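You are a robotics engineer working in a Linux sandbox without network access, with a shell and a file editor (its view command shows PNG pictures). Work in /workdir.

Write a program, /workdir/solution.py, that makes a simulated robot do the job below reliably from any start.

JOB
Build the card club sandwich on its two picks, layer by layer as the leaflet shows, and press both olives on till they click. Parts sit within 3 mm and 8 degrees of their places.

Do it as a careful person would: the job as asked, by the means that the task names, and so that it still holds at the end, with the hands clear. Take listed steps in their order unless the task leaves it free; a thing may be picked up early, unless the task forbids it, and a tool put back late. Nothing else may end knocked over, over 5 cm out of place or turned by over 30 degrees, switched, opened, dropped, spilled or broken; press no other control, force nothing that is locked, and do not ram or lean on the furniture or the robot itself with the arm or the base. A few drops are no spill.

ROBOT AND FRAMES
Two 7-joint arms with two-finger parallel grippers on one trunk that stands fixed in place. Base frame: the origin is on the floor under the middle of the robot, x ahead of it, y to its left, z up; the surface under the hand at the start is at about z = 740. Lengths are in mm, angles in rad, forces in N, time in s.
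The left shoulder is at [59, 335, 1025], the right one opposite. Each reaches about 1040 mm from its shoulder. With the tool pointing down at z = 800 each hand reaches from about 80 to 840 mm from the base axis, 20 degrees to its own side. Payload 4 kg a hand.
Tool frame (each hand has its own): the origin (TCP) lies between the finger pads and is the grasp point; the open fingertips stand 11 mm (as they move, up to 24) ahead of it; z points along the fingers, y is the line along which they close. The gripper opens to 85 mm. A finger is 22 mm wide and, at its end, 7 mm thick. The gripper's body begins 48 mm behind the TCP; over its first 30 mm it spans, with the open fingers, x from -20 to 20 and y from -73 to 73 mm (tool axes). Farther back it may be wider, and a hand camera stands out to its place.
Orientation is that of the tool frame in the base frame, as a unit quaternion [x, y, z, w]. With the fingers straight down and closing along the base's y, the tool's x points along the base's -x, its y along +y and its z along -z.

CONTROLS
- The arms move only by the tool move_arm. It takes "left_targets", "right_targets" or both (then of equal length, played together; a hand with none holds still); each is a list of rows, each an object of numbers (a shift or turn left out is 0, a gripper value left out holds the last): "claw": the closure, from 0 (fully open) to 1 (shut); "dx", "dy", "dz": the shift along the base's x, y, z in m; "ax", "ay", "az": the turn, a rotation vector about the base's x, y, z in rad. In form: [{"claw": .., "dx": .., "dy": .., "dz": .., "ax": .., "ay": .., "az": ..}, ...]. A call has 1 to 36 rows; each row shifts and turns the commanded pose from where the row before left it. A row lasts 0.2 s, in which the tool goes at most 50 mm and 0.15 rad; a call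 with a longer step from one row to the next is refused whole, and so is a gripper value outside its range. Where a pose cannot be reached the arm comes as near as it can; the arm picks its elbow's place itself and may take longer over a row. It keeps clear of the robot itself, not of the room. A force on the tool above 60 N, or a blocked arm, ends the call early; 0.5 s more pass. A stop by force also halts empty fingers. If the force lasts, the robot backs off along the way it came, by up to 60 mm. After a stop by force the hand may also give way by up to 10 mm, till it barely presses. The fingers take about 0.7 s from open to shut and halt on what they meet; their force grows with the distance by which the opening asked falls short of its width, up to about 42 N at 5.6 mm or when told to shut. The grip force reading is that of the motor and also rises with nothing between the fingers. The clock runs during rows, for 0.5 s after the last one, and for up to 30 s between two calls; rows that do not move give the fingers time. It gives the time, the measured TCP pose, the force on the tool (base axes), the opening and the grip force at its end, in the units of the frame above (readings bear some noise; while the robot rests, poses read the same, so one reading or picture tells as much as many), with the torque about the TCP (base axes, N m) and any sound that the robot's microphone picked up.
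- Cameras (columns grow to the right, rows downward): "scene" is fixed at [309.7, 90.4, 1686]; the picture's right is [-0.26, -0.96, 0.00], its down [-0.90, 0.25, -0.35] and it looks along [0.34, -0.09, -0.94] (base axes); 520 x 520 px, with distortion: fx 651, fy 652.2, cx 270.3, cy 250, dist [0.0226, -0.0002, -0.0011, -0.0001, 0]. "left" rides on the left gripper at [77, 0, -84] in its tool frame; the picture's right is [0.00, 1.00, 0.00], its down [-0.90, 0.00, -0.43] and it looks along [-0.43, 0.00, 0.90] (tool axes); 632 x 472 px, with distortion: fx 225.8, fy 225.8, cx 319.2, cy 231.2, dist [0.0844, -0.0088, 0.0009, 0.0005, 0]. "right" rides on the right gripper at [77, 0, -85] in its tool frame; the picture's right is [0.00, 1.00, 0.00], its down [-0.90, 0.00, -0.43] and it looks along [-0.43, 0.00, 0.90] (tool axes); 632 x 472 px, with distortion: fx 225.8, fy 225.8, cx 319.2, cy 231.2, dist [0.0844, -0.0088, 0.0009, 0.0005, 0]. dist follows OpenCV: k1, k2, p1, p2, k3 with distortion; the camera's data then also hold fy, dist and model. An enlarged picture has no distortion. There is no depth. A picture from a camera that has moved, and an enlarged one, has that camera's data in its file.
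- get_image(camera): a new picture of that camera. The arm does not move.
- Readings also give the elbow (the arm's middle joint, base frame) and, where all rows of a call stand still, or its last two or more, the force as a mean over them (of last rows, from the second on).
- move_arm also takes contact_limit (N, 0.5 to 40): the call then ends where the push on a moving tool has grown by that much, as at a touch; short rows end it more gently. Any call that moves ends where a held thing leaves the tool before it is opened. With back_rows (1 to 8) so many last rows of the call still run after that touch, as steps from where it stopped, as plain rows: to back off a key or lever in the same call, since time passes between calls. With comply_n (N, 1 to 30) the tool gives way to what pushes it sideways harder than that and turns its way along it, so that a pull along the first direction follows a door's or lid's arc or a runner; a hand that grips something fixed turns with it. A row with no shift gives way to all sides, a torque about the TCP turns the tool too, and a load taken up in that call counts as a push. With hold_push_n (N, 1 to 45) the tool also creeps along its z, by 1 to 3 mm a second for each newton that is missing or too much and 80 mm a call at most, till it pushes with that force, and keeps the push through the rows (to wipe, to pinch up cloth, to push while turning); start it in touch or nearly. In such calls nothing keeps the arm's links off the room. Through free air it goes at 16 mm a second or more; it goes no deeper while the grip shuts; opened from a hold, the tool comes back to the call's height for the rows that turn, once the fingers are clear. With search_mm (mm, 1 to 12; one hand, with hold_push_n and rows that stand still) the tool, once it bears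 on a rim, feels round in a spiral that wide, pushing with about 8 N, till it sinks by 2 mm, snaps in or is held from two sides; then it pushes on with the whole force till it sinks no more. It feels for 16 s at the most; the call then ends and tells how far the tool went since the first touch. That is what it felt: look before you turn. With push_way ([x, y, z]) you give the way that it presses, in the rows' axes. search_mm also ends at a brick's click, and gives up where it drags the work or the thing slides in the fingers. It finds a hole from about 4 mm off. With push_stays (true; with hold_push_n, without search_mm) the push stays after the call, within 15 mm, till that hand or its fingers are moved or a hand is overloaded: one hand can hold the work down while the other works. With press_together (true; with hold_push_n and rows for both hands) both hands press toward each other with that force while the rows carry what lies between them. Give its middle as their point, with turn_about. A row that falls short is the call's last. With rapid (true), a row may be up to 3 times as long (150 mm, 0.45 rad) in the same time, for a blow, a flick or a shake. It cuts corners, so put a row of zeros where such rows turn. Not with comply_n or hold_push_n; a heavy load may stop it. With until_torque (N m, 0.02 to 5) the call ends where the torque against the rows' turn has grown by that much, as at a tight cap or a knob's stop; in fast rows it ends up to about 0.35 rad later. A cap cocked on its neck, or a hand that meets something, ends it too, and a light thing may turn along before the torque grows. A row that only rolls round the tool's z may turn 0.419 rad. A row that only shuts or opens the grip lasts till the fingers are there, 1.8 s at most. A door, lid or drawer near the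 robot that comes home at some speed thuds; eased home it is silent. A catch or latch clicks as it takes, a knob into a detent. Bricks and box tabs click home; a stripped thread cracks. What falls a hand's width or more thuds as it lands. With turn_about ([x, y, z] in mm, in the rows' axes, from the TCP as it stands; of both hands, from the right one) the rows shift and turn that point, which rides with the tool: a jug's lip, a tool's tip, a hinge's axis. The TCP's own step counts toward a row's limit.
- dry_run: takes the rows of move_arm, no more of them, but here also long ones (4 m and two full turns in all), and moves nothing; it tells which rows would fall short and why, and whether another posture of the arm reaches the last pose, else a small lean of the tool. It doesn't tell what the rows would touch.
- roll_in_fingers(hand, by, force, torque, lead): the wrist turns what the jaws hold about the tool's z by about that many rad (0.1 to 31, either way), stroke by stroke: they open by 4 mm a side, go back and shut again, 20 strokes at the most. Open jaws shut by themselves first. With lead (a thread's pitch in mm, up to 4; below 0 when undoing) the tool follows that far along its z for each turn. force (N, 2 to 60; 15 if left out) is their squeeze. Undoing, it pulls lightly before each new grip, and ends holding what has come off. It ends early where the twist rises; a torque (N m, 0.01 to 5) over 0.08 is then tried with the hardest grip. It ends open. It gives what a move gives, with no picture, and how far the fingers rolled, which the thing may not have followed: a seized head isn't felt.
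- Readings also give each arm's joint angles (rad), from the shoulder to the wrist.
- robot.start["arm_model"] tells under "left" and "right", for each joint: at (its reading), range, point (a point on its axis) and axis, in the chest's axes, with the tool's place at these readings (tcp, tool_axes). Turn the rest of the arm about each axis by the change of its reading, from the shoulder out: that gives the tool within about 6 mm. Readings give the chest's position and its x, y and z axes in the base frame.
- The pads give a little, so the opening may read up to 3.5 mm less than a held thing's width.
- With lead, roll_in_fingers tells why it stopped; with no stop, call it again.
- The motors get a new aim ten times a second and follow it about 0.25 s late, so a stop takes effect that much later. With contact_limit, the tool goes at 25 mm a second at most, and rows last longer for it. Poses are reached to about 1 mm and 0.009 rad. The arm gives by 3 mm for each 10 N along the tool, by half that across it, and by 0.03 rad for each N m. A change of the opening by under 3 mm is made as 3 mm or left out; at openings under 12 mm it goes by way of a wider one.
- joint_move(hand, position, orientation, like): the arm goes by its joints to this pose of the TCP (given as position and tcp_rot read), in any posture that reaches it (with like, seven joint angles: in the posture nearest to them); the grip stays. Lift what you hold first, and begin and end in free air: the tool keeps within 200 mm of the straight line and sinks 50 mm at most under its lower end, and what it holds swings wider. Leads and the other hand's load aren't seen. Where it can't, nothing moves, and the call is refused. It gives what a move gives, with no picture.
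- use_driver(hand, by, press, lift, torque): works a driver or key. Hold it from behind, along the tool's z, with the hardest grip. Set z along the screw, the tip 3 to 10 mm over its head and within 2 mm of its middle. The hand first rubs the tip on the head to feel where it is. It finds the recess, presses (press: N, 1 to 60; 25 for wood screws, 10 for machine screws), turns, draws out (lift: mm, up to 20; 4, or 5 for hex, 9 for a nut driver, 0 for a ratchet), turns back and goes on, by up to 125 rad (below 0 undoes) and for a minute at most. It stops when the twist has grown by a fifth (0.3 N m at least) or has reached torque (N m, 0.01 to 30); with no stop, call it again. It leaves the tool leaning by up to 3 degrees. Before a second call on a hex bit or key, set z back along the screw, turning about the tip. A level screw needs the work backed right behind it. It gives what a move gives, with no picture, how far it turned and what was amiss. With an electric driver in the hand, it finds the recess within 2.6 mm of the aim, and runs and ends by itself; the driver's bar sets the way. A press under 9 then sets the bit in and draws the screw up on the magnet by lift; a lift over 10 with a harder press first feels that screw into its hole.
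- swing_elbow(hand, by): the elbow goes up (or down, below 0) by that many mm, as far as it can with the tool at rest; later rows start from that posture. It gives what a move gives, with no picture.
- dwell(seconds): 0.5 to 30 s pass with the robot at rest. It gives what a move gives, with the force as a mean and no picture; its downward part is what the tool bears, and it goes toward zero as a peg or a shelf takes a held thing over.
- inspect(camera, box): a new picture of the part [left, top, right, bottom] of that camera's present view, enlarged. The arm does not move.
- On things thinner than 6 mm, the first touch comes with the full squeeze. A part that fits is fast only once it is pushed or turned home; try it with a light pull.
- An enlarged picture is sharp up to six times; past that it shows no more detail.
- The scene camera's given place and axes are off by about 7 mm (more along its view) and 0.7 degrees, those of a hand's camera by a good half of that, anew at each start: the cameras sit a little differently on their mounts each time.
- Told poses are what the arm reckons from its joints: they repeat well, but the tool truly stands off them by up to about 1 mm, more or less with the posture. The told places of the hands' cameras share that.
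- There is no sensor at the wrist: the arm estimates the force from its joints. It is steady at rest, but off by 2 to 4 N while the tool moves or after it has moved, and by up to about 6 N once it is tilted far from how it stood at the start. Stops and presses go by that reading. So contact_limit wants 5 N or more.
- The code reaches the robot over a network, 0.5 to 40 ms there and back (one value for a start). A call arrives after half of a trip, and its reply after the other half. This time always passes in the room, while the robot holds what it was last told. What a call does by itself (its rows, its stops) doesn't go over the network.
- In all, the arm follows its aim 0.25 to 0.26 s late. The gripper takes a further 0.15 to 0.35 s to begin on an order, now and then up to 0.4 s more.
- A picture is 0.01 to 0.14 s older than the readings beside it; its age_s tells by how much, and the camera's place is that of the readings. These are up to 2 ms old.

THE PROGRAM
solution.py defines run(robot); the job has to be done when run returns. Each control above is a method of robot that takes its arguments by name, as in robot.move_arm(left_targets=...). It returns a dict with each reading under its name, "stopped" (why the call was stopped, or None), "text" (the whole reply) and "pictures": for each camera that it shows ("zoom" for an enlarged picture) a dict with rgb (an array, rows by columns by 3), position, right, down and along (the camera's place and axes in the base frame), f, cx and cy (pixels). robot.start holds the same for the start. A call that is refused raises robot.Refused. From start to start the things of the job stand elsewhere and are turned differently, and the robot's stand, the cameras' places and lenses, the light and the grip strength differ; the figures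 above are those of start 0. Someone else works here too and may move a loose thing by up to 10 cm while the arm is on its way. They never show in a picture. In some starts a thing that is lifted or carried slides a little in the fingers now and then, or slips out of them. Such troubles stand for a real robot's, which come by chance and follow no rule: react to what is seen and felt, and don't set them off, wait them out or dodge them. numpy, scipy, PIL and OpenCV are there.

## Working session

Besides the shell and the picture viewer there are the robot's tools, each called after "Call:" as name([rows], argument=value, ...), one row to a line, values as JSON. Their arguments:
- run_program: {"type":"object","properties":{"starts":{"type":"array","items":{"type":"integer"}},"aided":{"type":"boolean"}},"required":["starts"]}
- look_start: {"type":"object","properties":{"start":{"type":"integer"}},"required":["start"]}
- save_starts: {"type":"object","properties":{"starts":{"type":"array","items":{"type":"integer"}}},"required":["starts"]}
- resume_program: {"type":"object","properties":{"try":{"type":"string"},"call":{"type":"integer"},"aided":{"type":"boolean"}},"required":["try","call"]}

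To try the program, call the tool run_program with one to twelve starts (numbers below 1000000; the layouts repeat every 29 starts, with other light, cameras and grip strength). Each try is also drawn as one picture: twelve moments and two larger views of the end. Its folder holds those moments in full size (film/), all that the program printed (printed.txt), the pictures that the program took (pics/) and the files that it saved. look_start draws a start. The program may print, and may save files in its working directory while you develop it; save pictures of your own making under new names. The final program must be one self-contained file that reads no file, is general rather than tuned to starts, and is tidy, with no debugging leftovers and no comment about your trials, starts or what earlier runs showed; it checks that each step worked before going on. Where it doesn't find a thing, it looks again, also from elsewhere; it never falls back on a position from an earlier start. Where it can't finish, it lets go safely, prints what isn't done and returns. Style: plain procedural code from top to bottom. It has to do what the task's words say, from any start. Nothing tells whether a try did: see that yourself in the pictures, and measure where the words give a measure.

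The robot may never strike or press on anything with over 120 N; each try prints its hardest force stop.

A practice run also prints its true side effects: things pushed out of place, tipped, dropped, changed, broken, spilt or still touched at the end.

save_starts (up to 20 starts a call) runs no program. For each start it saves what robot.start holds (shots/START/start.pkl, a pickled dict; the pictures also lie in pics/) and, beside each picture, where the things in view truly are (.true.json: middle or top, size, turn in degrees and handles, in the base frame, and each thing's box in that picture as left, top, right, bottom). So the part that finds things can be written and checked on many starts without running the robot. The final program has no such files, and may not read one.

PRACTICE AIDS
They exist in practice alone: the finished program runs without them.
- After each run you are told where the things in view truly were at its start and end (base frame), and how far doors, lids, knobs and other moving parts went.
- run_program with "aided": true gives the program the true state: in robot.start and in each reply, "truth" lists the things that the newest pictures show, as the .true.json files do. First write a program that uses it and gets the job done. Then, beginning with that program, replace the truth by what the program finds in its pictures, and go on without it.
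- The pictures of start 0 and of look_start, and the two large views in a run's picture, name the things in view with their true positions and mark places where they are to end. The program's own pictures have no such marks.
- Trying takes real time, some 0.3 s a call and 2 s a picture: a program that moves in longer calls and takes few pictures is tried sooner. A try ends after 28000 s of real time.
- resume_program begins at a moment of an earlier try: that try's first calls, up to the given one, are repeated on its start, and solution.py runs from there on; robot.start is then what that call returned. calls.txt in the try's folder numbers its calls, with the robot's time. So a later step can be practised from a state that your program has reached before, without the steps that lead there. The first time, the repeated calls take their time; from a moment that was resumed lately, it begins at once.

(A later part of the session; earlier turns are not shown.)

```bash
cd /workdir && sed -n 860,1294p solution.py
```

```text
    p, R = W['parts'][name]
    surface, found = body(name) @ R.T, []
    for cost, Q in grasp_axes(name, R):
        width = np.ptp(surface @ Q[:, 1])
        cost += 25 * sum(apart(Q, old) < 25 for old in W['failed'])
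        for aside in (0, -5, 5, -7.5, 7.5) if name in OLIVES else (0, -5, 5):
            depth = 9.0 if name in OLIVES else height(name) / 2 + 4.5
            pose = p - Q @ (aside, 0, tip_z(width) - depth), Q
            back = max(0.8 - min(headroom(pose, width), headroom(pose, width + 10)), 0) / max(-Q[2, 2], 0.3)
            bite = min(depth - back, 11 - abs(aside)) - 1 if name in OLIVES else depth - back + height(name) / 2
            if bite > 2:
                found.append((cost + 0.4 * abs(aside) + 6 * max(5.5 - bite, 0), shifted(pose, -back * Q[:, 2]), width))
    return sorted(found, key=lambda grasp: grasp[0])


def before_grasp(hand, pose):
    return within_reach(hand, shifted(pose, -32 * pose[1][:, 2]))


def choose_grasp(name, stay):
    """The best grasp, at best one that takes the part straight onto the picks; one from elsewhere costs stay more."""
    part = W['parts'][name]
    here, there = clutter(name, part[0]), clutter(name, W['board'][0])
    best = (np.inf, None)
    for base, pose, width in grasps(name):
        if base > best[0]:
            break
        for hand in SIDE:
            look = before_grasp(hand, pose)
            cost, q = effort(hand, [aloft(hand, look), look, pose], joints(hand))
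            cost += base + 0.02 * np.linalg.norm(part[0] - shoulder(hand)) - 12 + stay * (not stands_at(hand, look, 14))
            if cost >= best[0]:
                continue
            tight, opening = min((max(crowding(at, opening, here) for at in (pose, look)) + extra, min(opening, 85))
                                 for opening, extra in ((width + 13, 0), (width + 7, 5)))
            if cost + tight < best[0]:
                cost += tight + min(choose_seat(hand, name, chain(invert(part), pose), width, q, there)[0], 60)
                best = (cost, dict(hand=hand, pose=pose, width=width, opening=opening)) if cost < best[0] else best
    return best[1]


def choose_spot(hand, name, grip, axes):
    """The tool's pose for laying the part on a free spot of the tray.

    An olive is laid with its cap toward the arm; one that stood on its cap is tipped so that it falls over.
    """
    points, best = clutter(name, W['tray'][0], 400), (np.inf, None)
    upside_down = (axes @ grip[1].T)[2, 2] < -0.7
    axes = axes @ turn([0, 0.6 * upside_down, 0])
    for spot in placed(W['tray'], np.array([(x, y, 0.0) for x in range(-90, 91, 20) for y in range(-280, 281, 20)])):
        room = np.linalg.norm((points - spot)[:, :2], axis=1).min()
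        base = max(60 - room, 0) + 0.05 * np.linalg.norm(spot - shoulder(hand))
        if ground(spot) > FELT or room < np.abs(body(name)).max() + 8 or base >= best[0]:
            continue
        for yaw in range(0, 360, 20):
            R = spin(yaw) @ axes @ grip[1].T
            pose = chain((spot + UP * (0.5 - (body(name) @ R[2]).min()), R), grip)
            lift = max(0.5 - headroom(pose, gap(hand)), 0)
            pose = shifted(pose, UP * lift)
            cost = base + 5 * lift - 12 * (name in OLIVES) * (R[:, 2] @ heading(bearing(shoulder(hand) - spot)) - 1)
            if cost < best[0]:
                cost += effort(hand, [aloft(hand, pose), pose], joints(hand))[0]
                cost += crowding(pose, gap(hand) + 10, points)
                best = (cost, pose) if cost < best[0] else best
    return best[1]


def choose_press(name, cap):
    """The hand, and its axes, for pressing on the cap with shut fingertips, as upright as it can."""
    points, best = clutter(name, cap), (np.inf, None)
    for hand in SIDE:
        for tilt in range(0, -41, -5):
            for yaw in range(0, 360, 20):
                R = orient(yaw, tilt)
                pose = cap - R[:, 2] * tip_z(0), R
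                cost = effort(hand, [shifted(pose, UP * 12), pose], joints(hand))[0]
                cost += 8 * (hand not in W['busy']) - tilt
                if cost < best[0]:
                    cost += crowding(shifted(pose, UP * 2), 0, points)
                    best = (cost, (hand, R)) if cost < best[0] else best
    return best[1]


# ---------------------------------------------------------------- looking round

def begin(robot):
    """Notes the cameras' data; till the tray is seen, the hands keep clear of a leaflet straight ahead."""
    W.clear()
    W.update(reading=robot.start, busy=set(), mount={}, fix={}, lens={}, felt={}, parts={}, pedestals={},
             tray=(np.array([640.0, 0.0, FELT]), np.eye(3)), stack=BASE_THICK, topped=[],
             failed=[], astray=False, asked=85.0, clicked=False)
    for hand in SIDE:
        pic = robot.start['pictures'][hand]
        W['mount'][hand] = chain(invert(tool(hand)), told_pose(pic))
        W['fix'][hand] = np.zeros(6)
        W['lens'][hand] = (pic['f'], pic['cx'], pic['cy']) + pic['rgb'].shape[:2]


def overlook(robot, hand, point, z=1010.0):
    """Takes the camera to look straight down near the point."""
    place = np.array([np.clip(point[0] - 110, 430, 620), point[1], z])
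    return travel(robot, hand, within_reach(hand, (place, orient(180, -25))))


def calibrate(robot, hand, first):
    """Finds how the camera sits on its mount from views of the napkin from several sides."""
    fits = [first]
    for lean, way, yaw in ((20, 0, 70), (20, 0, 180), (40, 55, 180), (40, -55, 180), (20, 0, 290)):
        middle = W['board'][0]
        out = bearing(middle - shoulder(hand))
        R = turn(-heading(out + way + 90) * np.radians(lean)) @ orient(out + yaw * SIDE[hand])
        if travel(robot, hand, aloft(hand, (middle - R[:, 2] * (125 + lean), R))):
            fits.append(see_board(picture(robot, hand, middle, 80), lean=1.0))
    fits = [fit for fit in fits if fit['good']]

    def misses(x):
        board = x[6:9], spin(x[9])
        off = [((project(f['view'], placed(board, f['points']), x[:6]) - f['marks']) * f['across']).sum(1)[f['hit']]
               for f in fits]
        return np.concatenate(off + [x[:3] / 4, x[3:6] / 0.007])

    start = np.r_[np.zeros(6), W['board'][0], bearing(W['board'][1][:, 0])]
    result = least_squares(misses, start, x_scale=np.repeat([1, 0.005, 1], [3, 3, 4]))
    if len(fits) < 5 or result.fun.std() > 2.5:
        return False
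    W['fix'][hand], W['board'] = result.x[:6], (result.x[6:9], spin(result.x[9]))
    return True


def get_bearings(robot, hand):
    """Finds tray and board with this hand's camera and calibrates it."""
    for y in (0.0, -40.0, 150.0, -150.0):
        middle = np.array([660.0, y - 40 + 60 * SIDE[hand], FELT])
        if not overlook(robot, hand, middle, 1050.0):
            continue
        view = picture(robot, hand, middle, 1000)
        if see_tray(view) and see_board(view, lean=1.0)['good']:
            fit = see_board(picture(robot, hand, W['board'][0], 80), lean=1.0)
            if fit['good'] and calibrate(robot, hand, fit):
                return True
    return False


def likely_poses(view, name, point):
    """Where the part seems to be: about the point on the table, or caught on the stack."""
    near = np.r_[point[:2], PEDESTAL]
    if name in OLIVES:
        on_picks = [placed(W['board'], pick(side) + UP * OLIVE_REST) for side in (-1, 1) if W['astray']]
        return [(p, np.eye(3)) for p in on_picks + spot_olives(view, near, 250)]
    heights = np.r_[np.arange(PICK_TOP + 3, W['stack'], -18), W['stack'] + 3] if W['astray'] else []
    levels = [(near, 250)] + [(W['board'][0] + UP * z, 50) for z in heights]
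    return [pose for p, half in levels for pose in spot_layer(view, name, (p, W['tray'][1] @ spin(-90)), half)]


def is_other_olive(name, point):
    others = [pose[0] for other, pose in W['parts'].items() if other in OLIVES and other != name]
    others += [placed(W['board'], pick(side) + UP * OLIVE_REST) for side in W['topped']]
    return name in OLIVES and any(np.linalg.norm(point - p) < 13 for p in others)


def locate(robot, hand, view, name, point):
    """The part's pose from closer looks at the places where it seems to be, or None."""
    if name in LAYERS and W['astray']:
        home = chain(W['board'], seats(hand, name)[0])
        if see_threaded(picture(robot, hand, home[0], 50), name, home):
            return home
    best = (SEEN, None)
    for near in likely_poses(view, name, point):
        if best[0] < SURE and near[0][0] < W['tray'][0][0] + TRAY_OUT[0] + 80 and not is_other_olive(name, near[0]):
            quality, pose = see_loose(picture(robot, hand, near[0], 45), name, near)
            best = (quality, pose) if quality > best[0] and not is_other_olive(name, pose[0]) else best
    return best[1]


def survey(robot, point, names):
    """Looks down on the point and notes the tray, the board and those of the named parts that show."""
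    hand = 'left' if point[1] > -30 else 'right'
    if not overlook(robot, hand, point):
        return
    view = picture(robot, hand, np.r_[point[:2], FELT], 200)
    if not fit_tray(view, W['tray']):
        see_tray(picture(robot, hand, point, 1000))
    see_board(view)
    for name in names:
        pose = locate(robot, hand, view, name, point)
        if pose:
            W['parts'][name] = pose


def find(robot, names, first=()):
    """Looks from above, place after place, till the named parts are all known."""
    around = [(0, 170), (0, -170), (0, 0), (-170, -150), (-170, 150), (-40, -400), (-40, 400), (60, -100), (60, 100)]
    for point in list(first) + list(placed(W['tray'], np.array([(x, y, 0.0) for x, y in around]))):
        missing = [name for name in names if name not in W['parts']]
        if missing:
            survey(robot, point, missing)
    return all(name in W['parts'] for name in names)


def find_board(robot, hand):
    """Looks for the board from above, with the hand that is at work."""
    for dy in (0, 120, -120):
        point = W['board'][0] + (0, dy, 0)
        if overlook(robot, hand, point) and see_board(picture(robot, hand, point, 200))['good']:
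            return True
    return False


# ---------------------------------------------------------------- handling the parts

def holding(hand):
    return gap(hand) > W['asked'] + 2.5


def let_go(robot, hand):
    claw(robot, hand, gap(hand) + 9)
    rise(robot, hand)


def lose(name, point):
    """Forgets where the part is, but for the place to look first."""
    W['parts'].pop(name, None)
    W['last seen'] = point


def take(robot, name):
    """Takes the part after a close look; gives the hand and its pose in the part's frame, or None."""
    plan = choose_grasp(name, 0)
    for stay in (8, 20, 40, 80):
        if plan is None:
            break
        hand, near = plan['hand'], W['parts'][name]
        rise(robot, hand)
        claw(robot, hand, plan['opening'])
        if not travel(robot, hand, before_grasp(hand, plan['pose'])):
            W['failed'].append(plan['pose'][1])
            break
        quality, pose = see_loose(picture(robot, hand, near[0], 28 if name in OLIVES else 55), name, near)
        if quality < SEEN:
            W['failed'].append(plan['pose'][1])
            break
        W['parts'][name] = pose
        plan = choose_grasp(name, stay)
        if plan is None or plan['hand'] != hand or not stands_at(hand, before_grasp(hand, plan['pose']), 14):
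            continue
        if abs(gap(hand) - plan['opening']) > 3:
            claw(robot, hand, plan['opening'])
        move(robot, hand, shifted(plan['pose'], -18 * plan['pose'][1][:, 2]), 8, contact_limit=8)
        move(robot, hand, plan['pose'], 5, contact_limit=8)
        if np.linalg.norm(tool(hand)[0] - plan['pose'][0]) < 3:
            W['asked'] = 0.0 if name in OLIVES else plan['width'] - 6
            claw(robot, hand, W['asked'])
            if holding(hand) and gap(hand) < plan['width'] + 5:
                p, R = tool(hand)
                return hand, chain(invert(shifted(pose, R[:, 1] * (R[:, 1] @ (p - pose[0])))), (p, R))
            claw(robot, hand, plan['opening'])
        W['failed'].append(plan['pose'][1])
        move(robot, hand, before_grasp(hand, plan['pose']))
        break
    lose(name, W['parts'][name][0])
    return None


def measure_grip(robot, hand, name, grip):
    """The grip as the camera shows it, or None, and the picture."""
    near = chain(tool(hand), invert(grip))
    view = picture(robot, hand, near[0], 30 if name in OLIVES else 58)
    quality, pose = see_held_olive(view, near) if name in OLIVES else see_layer(view, name, near, 20)
    return chain(invert(pose), tool(hand)) if quality > SEEN else None, view


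def held_solid(hand, name, grip):
    return placed(chain(tool(hand), invert(grip)), body(name) * 1.05)


def board_stayed(view, hand, name, grip, seat):
    """Corrects the board's place from just above the picks; False if it is no longer there."""
    solids = [held_solid(hand, name, grip)]
    if name in OLIVES:
        edges = lambda eye: pick_edges(np.sign(seat[0][0]), eye)
        fit = refine(view, edges, W['board'], (1, 1, 0.5, 0.01, 0.01, 0.01), (2, 1, 0.6), solids)
        if share(fit, least=20) > 0.6:
            W['board'] = fit['pose'][0], W['board'][1]
    else:
        fit = fit_board(view, W['board'], solids)
    return fit['seen'].sum() < 15 or share(fit) > 0.45


def set_down(robot, hand, name, grip, axes):
    """Lays the part on the tray, to be taken anew."""
    pose = choose_spot(hand, name, grip, axes)
    if pose and travel(robot, hand, shifted(pose, UP * 12)):
        move(robot, hand, pose, 3, contact_limit=6)
    elif holding(hand):
        p, R = tool(hand)
        move(robot, hand, (np.r_[p[:2], FELT + 20], R), 4, contact_limit=6)
    W['parts'][name] = chain(tool(hand), invert(grip))
    let_go(robot, hand)


def slide_on(robot, hand, name, grip, seat):
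    """Lowers the part over the tips, sees that it went on straight, and lets it go on its seat."""
    if not (move(robot, hand, over_seat(name, seat, grip, 2.5), 3, contact_limit=6) and
            move(robot, hand, over_seat(name, seat, grip, -6.5), 2, contact_limit=6)):
        return False
    pose = chain(tool(hand), invert(grip))
    if not see_threaded(picture(robot, hand, pose[0], 25 if name in OLIVES else 50), name, pose):
        return False
    down = release_pose(seat, grip, gap(hand))[0]
    if not move(robot, hand, down, 4, contact_limit=6) and tool(hand)[0][2] > down[0][2] + 3:
        move(robot, hand, down, 2, contact_limit=6)
    let_go(robot, hand)
    return True


def thread(robot, name, hand, grip):
    """Carries the held part to the board and threads it on; gives its seat, or None if it is not there."""
    axes, looked, unseen = tool(hand)[1], False, 0
    del W['parts'][name]
    rise(robot, hand)
    for _ in range(10):
        if not holding(hand):
            break
        seen = measure_grip(robot, hand, name, grip)[0]
        grip, unseen = seen or grip, 0 if seen else unseen + 1
        cost, seat = choose_seat(hand, name, grip, gap(hand), joints(hand), clutter(name, W['board'][0]))
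        if cost > 100 or unseen > 1:
            break
        board = W['board']
        if not travel(robot, hand, outlook(hand, over_seat(name, seat, grip, 10))):
            continue
        if not see_board(picture(robot, hand, board[0], 85), [held_solid(hand, name, grip)])['good']:
            if not looked and holding(hand):
                looked = find_board(robot, hand)
                continue
        looked = False
        if np.linalg.norm(W['board'][0] - board[0]) > 12 or apart(W['board'][1], board[1]) > 8:
            continue
        hover = over_seat(name, seat, grip, 10)
        if not (move(robot, hand, hover, 10, contact_limit=8) if name in LAYERS else travel(robot, hand, hover)):
            continue
        seen, view = measure_grip(robot, hand, name, grip)
        if seen and board_stayed(view, hand, name, seen, seat):
            grip = seen
            aside = np.linalg.norm(over_seat(name, seat, grip, 10)[0] - hover[0])
            if aside < 8 and slide_on(robot, hand, name, grip, seat):
                return seat
        if holding(hand):
            move(robot, hand, shifted(hover, UP * 8), 5)
    if holding(hand):
        set_down(robot, hand, name, grip, axes)
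    else:
        lose(name, tool(hand)[0])
        rise(robot, hand)
    return None


def seat_taken(name):
    """The seat on which the part was last seen, or None."""
    p, R = chain(invert(W['board']), W['parts'][name])
    if name in OLIVES:
        seat = pick(np.sign(p[0])) + UP * OLIVE_REST, R
        return seat if np.linalg.norm((p - seat[0]) * (1, 1, 0.4)) < 5 and R[2, 2] > 0.9 else None
    near = [seat for seat in seats(None, name) if np.linalg.norm(p - seat[0]) < 3.5 and apart(R, seat[1]) < 7]
    return near[0] if near else None


def press(robot, name, side):
    """Presses the olive on that pick with the shut fingertips till it clicks."""
    for limit in (28, 34, 40, 40):
        board = W['board']
        rest = lambda: placed(W['board'], pick(side) + UP * OLIVE_REST)
        plan = choose_press(name, rest() + UP * 12)
        if plan is None:
            return False
        hand, R = plan
        at = lambda above: (rest() + UP * (12 + above) - R[:, 2] * tip_z(0), R)
        rise(robot, hand)
        claw(robot, hand, 0)
        if not travel(robot, hand, outlook(hand, at(35))):
            continue
        if not see_board(picture(robot, hand, board[0], 85))['good']:
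            find_board(robot, hand)
        if np.linalg.norm(W['board'][0] - board[0]) > 12 or tool(hand)[0][2] > 980:
            continue
        if not see_threaded(picture(robot, hand, rest(), 28), name, (rest(), np.eye(3))):
            return False
        if move(robot, hand, at(12), 10, contact_limit=8) and move(robot, hand, at(3), 3, contact_limit=8):
            move(robot, hand, at(-1.3 * limit), 2, contact_limit=limit)
            move(robot, hand, at(limit), 6)
        if W['clicked']:
            return True
    return False


def add_part(robot, name):
    """Gets one layer or olive onto the picks, whatever happens to it on the way."""
    W['failed'], W['last seen'], W['clicked'] = [], W['board'][0], False
    for attempt in range(12):
        W['astray'] = attempt > 0
        if not find(robot, [name], [W['last seen']]):
            return False
        seat = seat_taken(name)
        if seat is None:
            held = take(robot, name)
            seat = held and thread(robot, name, *held)
            if seat is None:
                continue
            pose = chain(W['board'], seat)
            done = name in OLIVES or see_threaded(picture(robot, held[0], pose[0], 50), name, pose)
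        else:
            done = True
        lose(name, W['board'][0])
        if done and name in LAYERS:
            W['stack'] += height(name)
            return True
        if done and press(robot, name, np.sign(seat[0][0])):
            W['topped'].append(np.sign(seat[0][0]))
            return True
    return False


def run(robot):
    begin(robot)
    for hand in SIDE:
        park(robot, hand)
    to_do = list(LAYERS) + list(OLIVES)
    if get_bearings(robot, 'right') and get_bearings(robot, 'left'):
        find(robot, to_do)
        W['pedestals'] = {name: pose[0] for name, pose in W['parts'].items() if name in LAYERS}
        while to_do and add_part(robot, to_do[0]):
            to_do.pop(0)
    for hand in list(W['busy']):
        park(robot, hand)
    print('Not done: ' + ', '.join(to_do) if to_do else 'The sandwich is built and both olives have clicked.')
```

```bash
cd /workdir && cat rep.py | head -40; grep -n -i "board" runs/034_start485823/trace.txt | cut -c1-170 | awk 'NR%1==0' | tail -60
```

```text
import sys,glob,re
for pat in sys.argv[1:]:
  for d in sorted(glob.glob('runs/'+pat+'*')):
    try: L=open(d+'/trace.txt').read().split('\n')
    except: continue
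    print('#####',d,[l.split()[-1] for l in L if l.startswith('calibrated')])
    v='';started=False
    for l in L:
        if l.startswith('  view'): v=l.split()[1][:4]
        m=re.search(r'held .* change (\[.*\]) (\S+)',l)
        big=m and (max(map(abs,eval(m.group(1))))>2.5 or float(m.group(2))>6)
        if l.startswith('==' ): started=True
        if l.startswith('found') and not started: continue
        if 'heard: snap' in l and 'leant' not in l: continue
        if big or l.startswith('==') and not l.endswith(' 0') or re.search('SABOT|found |NO POST|leant|LOST|set down|REFUSED|NOT SEEN|STOP|heard',l):
            l=re.sub(r' j \[.*?\] dq','dq',l);l=re.sub(r'stopped in row (\d+) \(.*?\): ','',l)
            if 'set down' in l: l=l.split('[')[0]
            print(v,l[:210])
67:    fit fit_napkin see_board [761.7, 5.8, 771.2] yaw -90.7 z [-0.0, 0.0, 1.0] moved [-1.33, 0.24, 0.07] hit 16 / 156
68:    fit fit_napkin see_board [758.9, 15.0, 770.6] yaw -91.2 z [0.01, 0.0, 1.0] moved [-2.62, 3.3, 7.62] hit 169 / 170
69:    fit fit_napkin fit_board [758.8, 15.0, 770.7] yaw -91.2 z [0.01, 0.0, 1.0] moved [-0.02, 0.03, 0.07] hit 159 / 160
72:    fit fit_napkin see_board [760.1, 14.8, 771.6] yaw -91.1 z [-0.0, -0.0, 1.0] moved [1.25, -0.22, 0.89] hit 61 / 164
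73:    fit fit_napkin see_board [760.0, 5.4, 771.4] yaw -91.1 z [-0.01, -0.0, 1.0] moved [-1.53, -3.08, 8.36] hit 170 / 171
74:    fit fit_napkin fit_board [759.9, 5.4, 771.4] yaw -91.1 z [-0.01, -0.0, 1.0] moved [-0.02, -0.03, 0.05] hit 165 / 165
80:    fit fit_napkin see_board [757.3, 13.8, 769.2] yaw -91.4 z [-0.0, 0.0, 1.0] moved [-4.59, 4.02, 6.44] hit 65 / 161
81:    fit fit_napkin see_board [766.9, 13.6, 769.3] yaw -91.3 z [-0.0, 0.01, 1.0] moved [-2.17, -0.3, 6.35] hit 169 / 169
82:    fit fit_napkin fit_board [766.8, 13.6, 769.5] yaw -91.3 z [-0.0, 0.01, 1.0] moved [-0.09, 0.01, 0.17] hit 161 / 161
84:    fit fit_napkin see_board [766.4, 13.2, 768.8] yaw -91.4 z [-0.0, 0.01, 1.0] moved [-0.34, -0.44, -0.73] hit 165 / 165
85:    fit fit_napkin fit_board [766.4, 13.2, 768.8] yaw -91.4 z [-0.0, 0.01, 1.0] moved [0.01, 0.0, -0.02] hit 167 / 168
88:    fit fit_napkin see_board [768.1, 13.0, 768.6] yaw -95.8 z [0.0, 0.0, 1.0] moved [1.64, -0.19, -0.15] hit 4 / 158
89:    fit fit_napkin see_board [760.4, 5.2, 765.9] yaw -91.4 z [0.0, 0.0, 1.0] moved [-2.25, -0.76, 2.94] hit 160 / 160
90:    fit fit_napkin fit_board [760.4, 5.2, 766.0] yaw -91.4 z [0.01, 0.0, 1.0] moved [-0.02, -0.0, 0.04] hit 159 / 159
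93:    fit fit_napkin see_board [757.9, 3.6, 772.3] yaw -91.4 z [0.0, -0.0, 1.0] moved [-2.5, -1.59, 6.29] hit 25 / 179
94:    fit fit_napkin see_board [766.8, 12.1, 767.0] yaw -91.3 z [-0.0, 0.0, 1.0] moved [-0.62, -0.2, 4.05] hit 179 / 179
95:    fit fit_napkin fit_board [766.8, 12.1, 767.1] yaw -91.3 z [-0.0, 0.0, 1.0] moved [-0.0, 0.0, 0.02] hit 179 / 179
98:    fit fit_napkin see_board [765.5, 10.3, 768.7] yaw -91.5 z [-0.0, 0.0, 1.0] moved [-1.35, -1.81, 1.59] hit 159 / 159
99:    fit fit_napkin fit_board [765.4, 10.3, 768.7] yaw -91.5 z [-0.0, 0.0, 1.0] moved [-0.01, -0.02, 0.03] hit 162 / 162
105:    fit fit_napkin see_board [767.2, 3.3, 764.9] yaw -91.2 z [-0.0, 0.01, 1.0] moved [1.75, -6.98, -3.75] hit 69 / 153
106:    fit fit_napkin see_board [767.4, 12.7, 764.7] yaw -91.2 z [-0.0, 0.01, 1.0] moved [-0.07, 0.35, 1.68] hit 165 / 165
107:    fit fit_napkin fit_board [767.4, 12.7, 764.7] yaw -91.2 z [-0.0, 0.01, 1.0] moved [0.0, -0.0, -0.0] hit 164 / 164
111:    fit fit_napkin see_board [769.2, 15.5, 763.8] yaw -91.1 z [-0.01, -0.0, 1.0] moved [1.81, 2.85, -0.83] hit 61 / 156
112:    fit fit_napkin see_board [758.5, 15.7, 763.8] yaw -91.1 z [-0.01, -0.0, 1.0] moved [-0.98, 0.21, 0.78] hit 160 / 161
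113:    fit fit_napkin fit_board [758.5, 15.8, 763.8] yaw -91.1 z [-0.01, -0.0, 1.0] moved [-0.0, 0.01, 0.01] hit 165 / 165
118:    fit fit_napkin see_board [762.3, 10.8, 763.6] yaw -91.2 z [0.0, 0.0, 1.0] moved [0.39, 0.14, 0.05] hit 161 / 162
119:    fit fit_napkin fit_board [762.3, 10.8, 763.6] yaw -91.2 z [0.0, 0.0, 1.0] moved [-0.0, 0.0, -0.0] hit 159 / 160
245:    fit fit_napkin see_board [762.1, 10.1, 762.8] yaw -91.3 z [0.0, 0.0, 1.0] moved [-0.18, -0.69, -0.82] hit 158 / 158
246:    fit fit_napkin fit_board [762.1, 10.1, 762.8] yaw -91.3 z [0.0, 0.0, 1.0] moved [-0.01, -0.01, 0.03] hit 160 / 160
295:    fit fit_napkin see_board [761.8, 9.9, 762.8] yaw -91.3 z [-0.0, 0.0, 1.0] moved [-0.3, -0.14, 0.0] hit 146 / 146
296:    fit fit_napkin fit_board [761.8, 9.9, 762.8] yaw -91.3 z [-0.0, 0.0, 1.0] moved [0.0, -0.0, 0.0] hit 146 / 146
302:    fit fit_napkin fit_board [761.8, 9.7, 762.9] yaw -91.3 z [-0.0, -0.0, 1.0] moved [-0.04, -0.23, 0.07] hit 87 / 87
335:    fit fit_napkin see_board [762.2, 10.6, 763.5] yaw -91.3 z [0.0, -0.0, 1.0] moved [0.42, 0.89, 0.61] hit 145 / 145
336:    fit fit_napkin fit_board [762.2, 10.6, 763.5] yaw -91.3 z [0.0, -0.0, 1.0] moved [-0.0, 0.0, 0.0] hit 147 / 147
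342:    fit fit_napkin fit_board [762.1, 10.4, 763.7] yaw -91.3 z [-0.0, -0.0, 1.0] moved [-0.06, -0.17, 0.24] hit 96 / 96
375:    fit fit_napkin see_board [761.6, 9.8, 763.0] yaw -91.2 z [-0.0, 0.0, 1.0] moved [-0.46, -0.57, -0.74] hit 139 / 139
376:    fit fit_napkin fit_board [761.7, 9.9, 763.0] yaw -91.2 z [-0.0, 0.0, 1.0] moved [0.0, 0.0, 0.0] hit 139 / 139
382:    fit fit_napkin fit_board [761.6, 10.0, 762.9] yaw -91.2 z [-0.0, -0.0, 1.0] moved [-0.08, 0.11, -0.04] hit 102 / 102
415:    fit fit_napkin see_board [761.8, 10.7, 763.5] yaw -91.1 z [0.0, -0.0, 1.0] moved [0.23, 0.73, 0.53] hit 115 / 115
416:    fit fit_napkin fit_board [761.8, 10.7, 763.5] yaw -91.1 z [0.0, -0.0, 1.0] moved [0.0, -0.0, -0.0] hit 113 / 113
422:    fit fit_napkin fit_board [761.8, 10.5, 763.6] yaw -91.2 z [0.0, -0.0, 1.0] moved [-0.04, -0.22, 0.14] hit 73 / 73
455:    fit fit_napkin see_board [761.8, 9.7, 762.9] yaw -91.2 z [-0.0, -0.0, 1.0] moved [0.02, -0.8, -0.73] hit 101 / 102
456:    fit fit_napkin fit_board [761.8, 9.7, 762.9] yaw -91.2 z [-0.0, -0.0, 1.0] moved [-0.0, 0.0, 0.0] hit 104 / 104
462:    fit fit_napkin fit_board [761.8, 9.7, 762.9] yaw -91.2 z [0.0, -0.0, 1.0] moved [-0.02, -0.01, 0.03] hit 76 / 76
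495:    fit fit_napkin see_board [762.4, 10.1, 763.7] yaw -91.1 z [-0.0, -0.0, 1.0] moved [0.6, 0.44, 0.83] hit 102 / 104
496:    fit fit_napkin fit_board [762.4, 10.1, 763.7] yaw -91.1 z [-0.0, -0.0, 1.0] moved [-0.0, 0.01, 0.01] hit 98 / 99
502:    fit fit_napkin fit_board [762.0, 10.5, 763.5] yaw -91.1 z [-0.0, -0.0, 1.0] moved [-0.37, 0.34, -0.26] hit 86 / 86
534:    fit fit_napkin see_board [762.0, 10.4, 763.3] yaw -91.1 z [-0.0, -0.0, 1.0] moved [0.03, -0.01, -0.21] hit 77 / 77
535:    fit fit_napkin fit_board [762.0, 10.4, 763.3] yaw -91.1 z [-0.0, -0.0, 1.0] moved [0.0, 0.0, -0.01] hit 78 / 78
541:    fit fit_napkin fit_board [762.2, 10.2, 763.6] yaw -91.1 z [0.0, -0.0, 1.0] moved [0.2, -0.22, 0.31] hit 72 / 72
579:    fit fit_napkin see_board [761.7, 9.9, 762.9] yaw -91.1 z [0.0, 0.0, 1.0] moved [-0.56, -0.38, -0.65] hit 115 / 115
580:    fit fit_napkin fit_board [761.7, 9.8, 762.9] yaw -91.1 z [0.0, 0.0, 1.0] moved [0.01, -0.0, -0.01] hit 113 / 113
586:    fit board_stayed thread [761.7, 10.1, 763.1] yaw -91.1 z [0.0, -0.0, 1.0] moved [0.02, 0.2, 0.2] hit 22 / 25
598:    fit fit_napkin see_board [761.7, 9.5, 762.7] yaw -91.0 z [-0.0, 0.0, 1.0] moved [0.01, -0.52, -0.42] hit 97 / 97
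599:    fit fit_napkin fit_board [761.7, 9.5, 762.7] yaw -91.0 z [-0.0, 0.0, 1.0] moved [-0.0, -0.0, -0.04] hit 97 / 97
631:    fit fit_napkin see_board [762.2, 9.7, 763.0] yaw -91.1 z [-0.0, 0.0, 1.0] moved [0.5, 0.14, 0.34] hit 107 / 107
632:    fit fit_napkin fit_board [762.2, 9.7, 763.0] yaw -91.1 z [-0.0, 0.0, 1.0] moved [-0.0, -0.0, 0.0] hit 108 / 108
640:    fit board_stayed thread [761.8, 10.0, 763.0] yaw -91.1 z [-0.0, 0.0, 1.0] moved [-0.41, 0.29, 0.03] hit 36 / 39
653:    fit fit_napkin see_board [763.4, 10.5, 762.9] yaw -90.7 z [-0.0, 0.0, 1.0] moved [1.62, 0.53, -0.1] hit 92 / 95
654:    fit fit_napkin fit_board [763.4, 10.5, 762.9] yaw -90.7 z [-0.0, 0.0, 1.0] moved [-0.0, 0.01, -0.02] hit 94 / 95
```

```bash
cd /workdir && grep -n -B3 -A3 "#DEV" src/b_camera.py src/c_see.py src/a_motion.py | cut -c1-150 | head -120
```

```text
src/b_camera.py-19-    view = dict(hand=hand, rgb=cv2.GaussianBlur(pic['rgb'].astype(np.float32), (0, 0), 0.9), f=pic['f'],
src/b_camera.py-20-                mid=np.array([pic['cx'], pic['cy']]), told=told_pose(pic),
src/b_camera.py-21-                fingers=hand_corners(tool(hand), gap(hand))[:7])
src/b_camera.py:22:    keep(view, pic)  #DEV
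src/b_camera.py-23-    return view
src/b_camera.py-24-
src/b_camera.py-25-
--
src/b_camera.py-146-            x = least_squares(lambda x: np.r_[miss(x) * weight, x], x, method='lm', max_nfev=30).x
src/b_camera.py-147-    hit = found & (np.abs(miss(x)) < max(0.35, 0.7 / scale))
src/b_camera.py-148-    fit = dict(pose=pose_at(x), points=points, seen=seen, hit=hit, marks=marks, across=across, view=view)
src/b_camera.py:149:    note(fit, guess)  #DEV
src/b_camera.py-150-    return fit
src/b_camera.py-151-
src/b_camera.py-152-
--
src/c_see.py-135-            fit = refine(view, lambda eye: layer_edges(name, eye), guess, (8, 8, 8, 10, 10, 10), reaches)
src/c_see.py-136-            outline, holes = share(fit, slice(len(RING)), 40), share(fit, slice(len(RING), None), 20)
src/c_see.py-137-            quality = min(outline, 0.2 + holes) * has_tint(view, name, fit['pose'])
src/c_see.py:138:            log('    layer', name, round(quality, 2), round(share(fit, slice(len(RING)), 40), 2), round(share(fit, slice(len(RING), N
src/c_see.py-139-            best = (quality, fit['pose']) if quality > best[0] else best
src/c_see.py-140-            if best[0] > SURE:
src/c_see.py-141-                return best
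--
src/c_see.py-202-    for guess in guesses:
src/c_see.py-203-        if best[0] < SURE:
src/c_see.py-204-            quality, pose = fit_olive(view, fit_olive(view, guess, doubt, (2.5,))[1], doubt)
src/c_see.py:205:            log('    olive', round(quality, 2))  #DEV
src/c_see.py-206-            best = (quality, pose) if quality > best[0] + 0.07 else best
src/c_see.py-207-    return best
src/c_see.py-208-
--
src/c_see.py-211-    """Whether the picture is dark where an olive in that pose has its hole."""
src/c_see.py-212-    rings = placed(pose, np.array([RING * radius - 12 * UP for radius in (1.5, 4.3)]))
src/c_see.py-213-    hole, end = colours(view, project(view, rings)).max(2)
src/c_see.py:214:    log('    hole', round(float(np.percentile(hole, 80) / np.percentile(end, 20)), 2))  #DEV
src/c_see.py-215-    return np.percentile(hole, 80) < 0.8 * np.percentile(end, 20)
src/c_see.py-216-
src/c_see.py-217-
--
src/c_see.py-255-            fit = refine(view, lambda eye: layer_edges(name, eye), pose, (1, 1, 1, 1.5, 1.5, 1.5), (reach, 1, 1),
src/c_see.py-256-                         pick_solids(W['board']))
src/c_see.py-257-            quality, seen = share(fit, slice(len(RING)), 40) * has_tint(view, name, pose), fit['pose']
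src/c_see.py:258:        log('    threaded', name, round(quality, 2), seen[0] - pose[0], apart(seen[1], pose[1]))  #DEV
src/c_see.py-259-        if quality > SEEN and np.linalg.norm(seen[0] - pose[0]) < 3 and apart(seen[1], pose[1]) < most_turn:
src/c_see.py-260-            return True
src/c_see.py-261-    return False
--
src/a_motion.py-254-    n = min(int(max(np.linalg.norm(d) / step, np.linalg.norm(w) / 0.1)) + 1, 35)
src/a_motion.py-255-    row = dict(zip(('dx', 'dy', 'dz', 'ax', 'ay', 'az'), map(float, np.r_[d / 1000, w] / n)))
src/a_motion.py-256-    W['reading'] = robot.move_arm(**{hand + '_targets': [row] * n + [{'dx': 0.0}]}, **options)
src/a_motion.py:257:    trace(hand, goal[0], W['reading'])  #DEV
src/a_motion.py-258-    W['clicked'] |= any(sound in W['reading']['text'] for sound in ('snap', 'click'))
src/a_motion.py-259-    return not W['reading']['stopped'] and stands_at(hand, goal, 6)
src/a_motion.py-260-
src/a_motion.py-261-
src/a_motion.py-262-def claw(robot, hand, opening):
src/a_motion.py-263-    W['reading'] = robot.move_arm(**{hand + '_targets': [{'claw': float(np.clip(1 - opening / 85, 0, 1))}]})
src/a_motion.py:264:    trace(hand, tool(hand)[0], W['reading'])  #DEV
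src/a_motion.py-265-
src/a_motion.py-266-
src/a_motion.py-267-def rise(robot, hand):
--
src/a_motion.py-286-        try:
src/a_motion.py-287-            W['reading'] = robot.joint_move(hand=hand, position=goal[0].tolist(), like=like.tolist(),
src/a_motion.py-288-                                            orientation=Rot.from_matrix(goal[1]).as_quat().tolist())
src/a_motion.py:289:            trace(hand, goal[0], W['reading'], like)  #DEV
src/a_motion.py-290-            return not W['reading']['stopped']
src/a_motion.py-291-        except robot.Refused:
src/a_motion.py:292:            log('REFUSED', splits, hand, goal[0], like, joints(hand), sys.exc_info()[1])  #DEV
src/a_motion.py-293-            if not splits:
src/a_motion.py-294-                return move(robot, hand, goal)
src/a_motion.py-295-    return (cross(robot, hand, in_the_clear(hand, path[4]), (joints(hand) + like) / 2, splits - 1) and
--
src/a_motion.py-304-    over = aloft(hand, goal)
src/a_motion.py-305-    like = posture(hand, over)
src/a_motion.py-306-    like = posture(hand, over, 0.0) if like is None else like
src/a_motion.py:307:    if like is None:  #DEV
src/a_motion.py:308:        log('NO POSTURE', hand, over)  #DEV
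src/a_motion.py-309-    if like is None or not rise(robot, hand) or not cross(robot, hand, over, like):
src/a_motion.py-310-        return False
src/a_motion.py-311-    return np.linalg.norm(over[0] - goal[0]) < 2 or move(robot, hand, goal, contact_limit=8)
```

```bash
cd /workdir && cat > final.py <<'EOF'
import glob
text = ''.join(open(f).read() for f in sorted(glob.glob('src/[a-e]_*.py')))
text = ''.join(l for l in text.splitlines(True) if '#DEV' not in l)
def sub(a, b):
    global text
    assert text.count(a) == 1, a
    text = text.replace(a, b)
sub("    view = dict(hand=hand, rgb=", "    return dict(hand=hand, rgb=")
sub("[:7])\n    return view\n", "[:7])\n")
sub("    fit = dict(pose=pose_at(x), points=points, seen=seen, hit=hit, marks=marks, across=across, view=view)\n    return fit\n",
    "    return dict(pose=pose_at(x), points=points, seen=seen, hit=hit, marks=marks, across=across, view=view)\n")
open('solution.py', 'w').write(text)
EOF
cat > build.sh <<'EOF'
#!/bin/sh
cd /workdir
if [ "$1" = final ]; then python3 final.py; else cat src/[a-e]_*.py src/z_dev.py > solution.py; fi
python3 -m py_compile solution.py && wc -l solution.py
EOF
./build.sh final
awk 'length>120' solution.py | wc -l
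grep -n -E "DEV|log\(|trace|SABOT|open\(|pickle|truth|sys\." solution.py | grep -v "np.log\|np.trace"
python3 -m pyflakes solution.py 2>&1 | head
python3 - <<'EOF'
import ast,builtins,re
src=open('/workdir/solution.py').read()
t=ast.parse(src)
top={n.name for n in t.body if isinstance(n,ast.FunctionDef)}
names=[n.id for n in ast.walk(t) if isinstance(n,ast.Name) and isinstance(n.ctx,ast.Load)]
print('unused funcs',[f for f in top if f not in names])
stored={n.id for n in ast.walk(t) if isinstance(n,ast.Name) and isinstance(n.ctx,ast.Store)}|{a.arg for n in ast.walk(t) if isinstance(n,ast.arguments) for a in n.args+([n.kwarg] if n.kwarg else [])}
print('undefined',set(names)-top-stored-set(dir(builtins)))
print('unused consts',[s for s in stored if s.isupper() and len(s)>1 and s not in names])
EOF
sed -n 1,22p runs/034_start485823/trace.txt | cut -c1-150; grep -n "fit_board\|^  t=" runs/034_start485823/trace.txt | sed -n 1,24p | cut -c1-120
```

```text
1292 solution.py
0
python3.13: No module named pyflakes
unused funcs ['run']
undefined {'functools', 'cv2', 'least_squares', 'itertools', 'Rot', 'misses', 'np'}
unused consts []
  t=6.3 cross l [430.0, 470.0, 1000.0] err [-0.4, 0.6, -0.4] F [-0.3, 0.0, -0.6] gap 85.1 0.2 j [-0.4, 0.3, -0.0, 1.7, 0.0, 1.2, 0.4] dq 0.03  
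  t=13.0 cross r [430.0, -470.0, 1000.0] err [0.2, 0.2, 0.1] F [-0.2, 0.9, -0.9] gap 85.1 0.0 j [-0.3, 0.3, 0.0, 1.7, -0.0, 1.2, 0.4] dq 0.03  
  t=16.8 cross r [550.0, -100.0, 1050.0] err [0.3, 0.9, 0.2] F [-0.9, -1.0, -1.1] gap 85.1 0.0 j [0.6, 0.3, -0.0, 1.6, 0.3, 0.9, -0.7] dq 0.01  
  view v001_get_bearings
    fit fit_tray see_tray [694.7, 7.4, 753.9] yaw -0.5 z [0.01, -0.0, 1.0] moved [-3.33, -7.6, 8.93] hit 176 / 176
    fit fit_napkin see_board [694.3, 7.5, 772.4] yaw -90.5 z [0.0, -0.0, 1.0] moved [-3.55, -3.11, 9.38] hit 170 / 170
    fit fit_napkin fit_board [694.2, 7.4, 772.7] yaw -90.5 z [0.01, -0.0, 1.0] moved [-0.08, -0.07, 0.27] hit 168 / 168
  view v002_get_bearings
    fit fit_napkin see_board [693.6, 7.1, 772.3] yaw -90.5 z [0.01, -0.0, 1.0] moved [-0.68, -0.36, -0.35] hit 169 / 169
    fit fit_napkin fit_board [693.6, 7.1, 772.3] yaw -90.5 z [0.01, -0.0, 1.0] moved [-0.0, -0.01, 0.02] hit 172 / 172
  t=26.4 cross r [649.9, -16.5, 908.6] err [-0.4, 0.2, -0.1] F [-0.5, 0.4, -0.1] gap 85.1 0.1 j [0.5, 0.7, -0.0, 1.3, 0.0, 0.8, 1.9] dq 0.02  
  view v003_calibrate
    fit fit_napkin see_board [690.4, 5.7, 771.0] yaw -90.7 z [-0.0, 0.01, 1.0] moved [-3.15, -1.32, -1.31] hit 157 / 157
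    fit fit_napkin fit_board [690.4, 5.7, 771.0] yaw -90.7 z [-0.0, 0.01, 1.0] moved [0.01, 0.01, -0.0] hit 161 / 161
  t=32.9 cross r [646.8, -17.8, 907.3] err [0.1, 0.0, 0.0] F [-1.5, 0.8, 0.7] gap 85.1 0.1 j [0.5, 0.7, -0.0, 1.3, -0.0, 0.8, 0.0] dq 0.01  
  view v004_calibrate
    fit fit_napkin see_board [690.4, 4.7, 770.9] yaw -91.1 z [0.0, 0.0, 1.0] moved [-0.02, -1.01, -0.13] hit 1 / 178
    fit fit_napkin see_board [761.3, 10.8, 772.3] yaw -91.0 z [0.0, 0.0, 1.0] moved [-2.16, 0.22, 9.31] hit 103 / 103
    fit fit_napkin fit_board [761.3, 10.8, 772.4] yaw -91.0 z [0.01, 0.0, 1.0] moved [-0.03, -0.0, 0.09] hit 103 / 103
  t=37.0 cross r [745.1, -94.0, 898.8] err [0.1, -0.2, -0.4] F [-2.5, 2.3, -1.3] gap 85.1 0.0 j [0.1, 1.0, -0.0, 0.9, -0.7, 1.2, 0.7] dq 0.02  
  view v005_calibrate
    fit fit_napkin see_board [763.3, 11.2, 770.9] yaw -90.9 z [-0.0, -0.0, 1.0] moved [2.03, 0.35, -1.45] hit 66 / 154
1:  t=6.3 cross l [430.0, 470.0, 1000.0] err [-0.4, 0.6, -0.4] F [-0.3, 0.0, -0.6] gap 85.1 0.2 j [-0.4, 0.3, -0.0, 1.7,
2:  t=13.0 cross r [430.0, -470.0, 1000.0] err [0.2, 0.2, 0.1] F [-0.2, 0.9, -0.9] gap 85.1 0.0 j [-0.3, 0.3, 0.0, 1.7, 
3:  t=16.8 cross r [550.0, -100.0, 1050.0] err [0.3, 0.9, 0.2] F [-0.9, -1.0, -1.1] gap 85.1 0.0 j [0.6, 0.3, -0.0, 1.6,
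7:    fit fit_napkin fit_board [694.2, 7.4, 772.7] yaw -90.5 z [0.01, -0.0, 1.0] moved [-0.08, -0.07, 0.27] hit 168 / 16
10:    fit fit_napkin fit_board [693.6, 7.1, 772.3] yaw -90.5 z [0.01, -0.0, 1.0] moved [-0.0, -0.01, 0.02] hit 172 / 17
11:  t=26.4 cross r [649.9, -16.5, 908.6] err [-0.4, 0.2, -0.1] F [-0.5, 0.4, -0.1] gap 85.1 0.1 j [0.5, 0.7, -0.0, 1.3,
14:    fit fit_napkin fit_board [690.4, 5.7, 771.0] yaw -90.7 z [-0.0, 0.01, 1.0] moved [0.01, 0.01, -0.0] hit 161 / 161
15:  t=32.9 cross r [646.8, -17.8, 907.3] err [0.1, 0.0, 0.0] F [-1.5, 0.8, 0.7] gap 85.1 0.1 j [0.5, 0.7, -0.0, 1.3, -0
19:    fit fit_napkin fit_board [761.3, 10.8, 772.4] yaw -91.0 z [0.01, 0.0, 1.0] moved [-0.03, -0.0, 0.09] hit 103 / 10
20:  t=37.0 cross r [745.1, -94.0, 898.8] err [0.1, -0.2, -0.4] F [-2.5, 2.3, -1.3] gap 85.1 0.0 j [0.1, 1.0, -0.0, 0.9,
24:    fit fit_napkin fit_board [763.2, 5.5, 770.8] yaw -91.0 z [0.0, -0.0, 1.0] moved [0.01, -0.04, 0.08] hit 164 / 164
25:  t=40.2 cross r [691.5, -58.6, 887.4] err [0.2, 0.3, 0.7] F [-1.0, 1.2, -1.1] gap 85.1 0.0 j [0.2, 1.0, -0.1, 0.8, -
26:  t=41.8 cross r [666.5, -39.1, 871.6] err [-0.2, -0.0, 0.6] F [-1.5, -0.2, -0.4] gap 85.1 0.2 j [0.4, 1.0, 0.0, 0.8,
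27:  t=43.5 cross r [666.9, -9.4, 887.7] err [-0.3, 0.1, 0.0] F [-1.0, -0.4, -0.3] gap 85.1 0.1 j [0.7, 1.0, 0.0, 0.8, 0
28:  t=45.3 cross r [670.6, 57.2, 898.5] err [-0.2, 0.2, -0.0] F [-0.7, -0.8, -0.7] gap 85.1 0.1 j [0.8, 1.0, 0.0, 0.9, 
32:    fit fit_napkin fit_board [759.0, 15.1, 770.7] yaw -91.2 z [0.01, 0.0, 1.0] moved [-0.03, 0.04, 0.08] hit 159 / 15
33:  t=50.8 cross r [714.7, -7.1, 907.0] err [-0.2, -0.0, -0.8] F [-0.7, 0.7, -0.5] gap 85.1 0.0 j [0.4, 0.9, -0.0, 1.0,
37:    fit fit_napkin fit_board [760.1, 5.3, 771.4] yaw -91.1 z [-0.01, -0.0, 1.0] moved [-0.01, -0.02, 0.05] hit 165 / 
39:  t=56.5 cross r [550.0, -140.0, 1050.0] err [0.1, -0.1, 0.4] F [-0.6, -0.2, -0.2] gap 85.1 0.0 j [0.4, 0.3, -0.0, 1.
44:    fit fit_napkin fit_board [759.6, 11.6, 772.3] yaw -90.9 z [0.01, -0.0, 1.0] moved [-0.13, -0.1, 0.26] hit 156 / 1
47:    fit fit_napkin fit_board [759.1, 11.4, 772.0] yaw -91.0 z [0.01, -0.0, 1.0] moved [-0.01, -0.01, 0.02] hit 162 / 
48:  t=66.0 cross r [714.7, -10.6, 908.3] err [-0.1, -0.5, 0.0] F [-0.9, -0.6, 0.3] gap 85.1 0.2 j [0.4, 0.9, -0.0, 1.0,
51:    fit fit_napkin fit_board [756.3, 10.0, 771.2] yaw -91.2 z [-0.0, 0.01, 1.0] moved [0.0, 0.0, 0.0] hit 160 / 161
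52:  t=72.4 cross r [711.8, -12.0, 907.4] err [-0.2, -0.1, -0.3] F [-1.6, 0.3, 0.6] gap 85.1 0.0 j [0.5, 0.9, 0.0, 1.0, 
```

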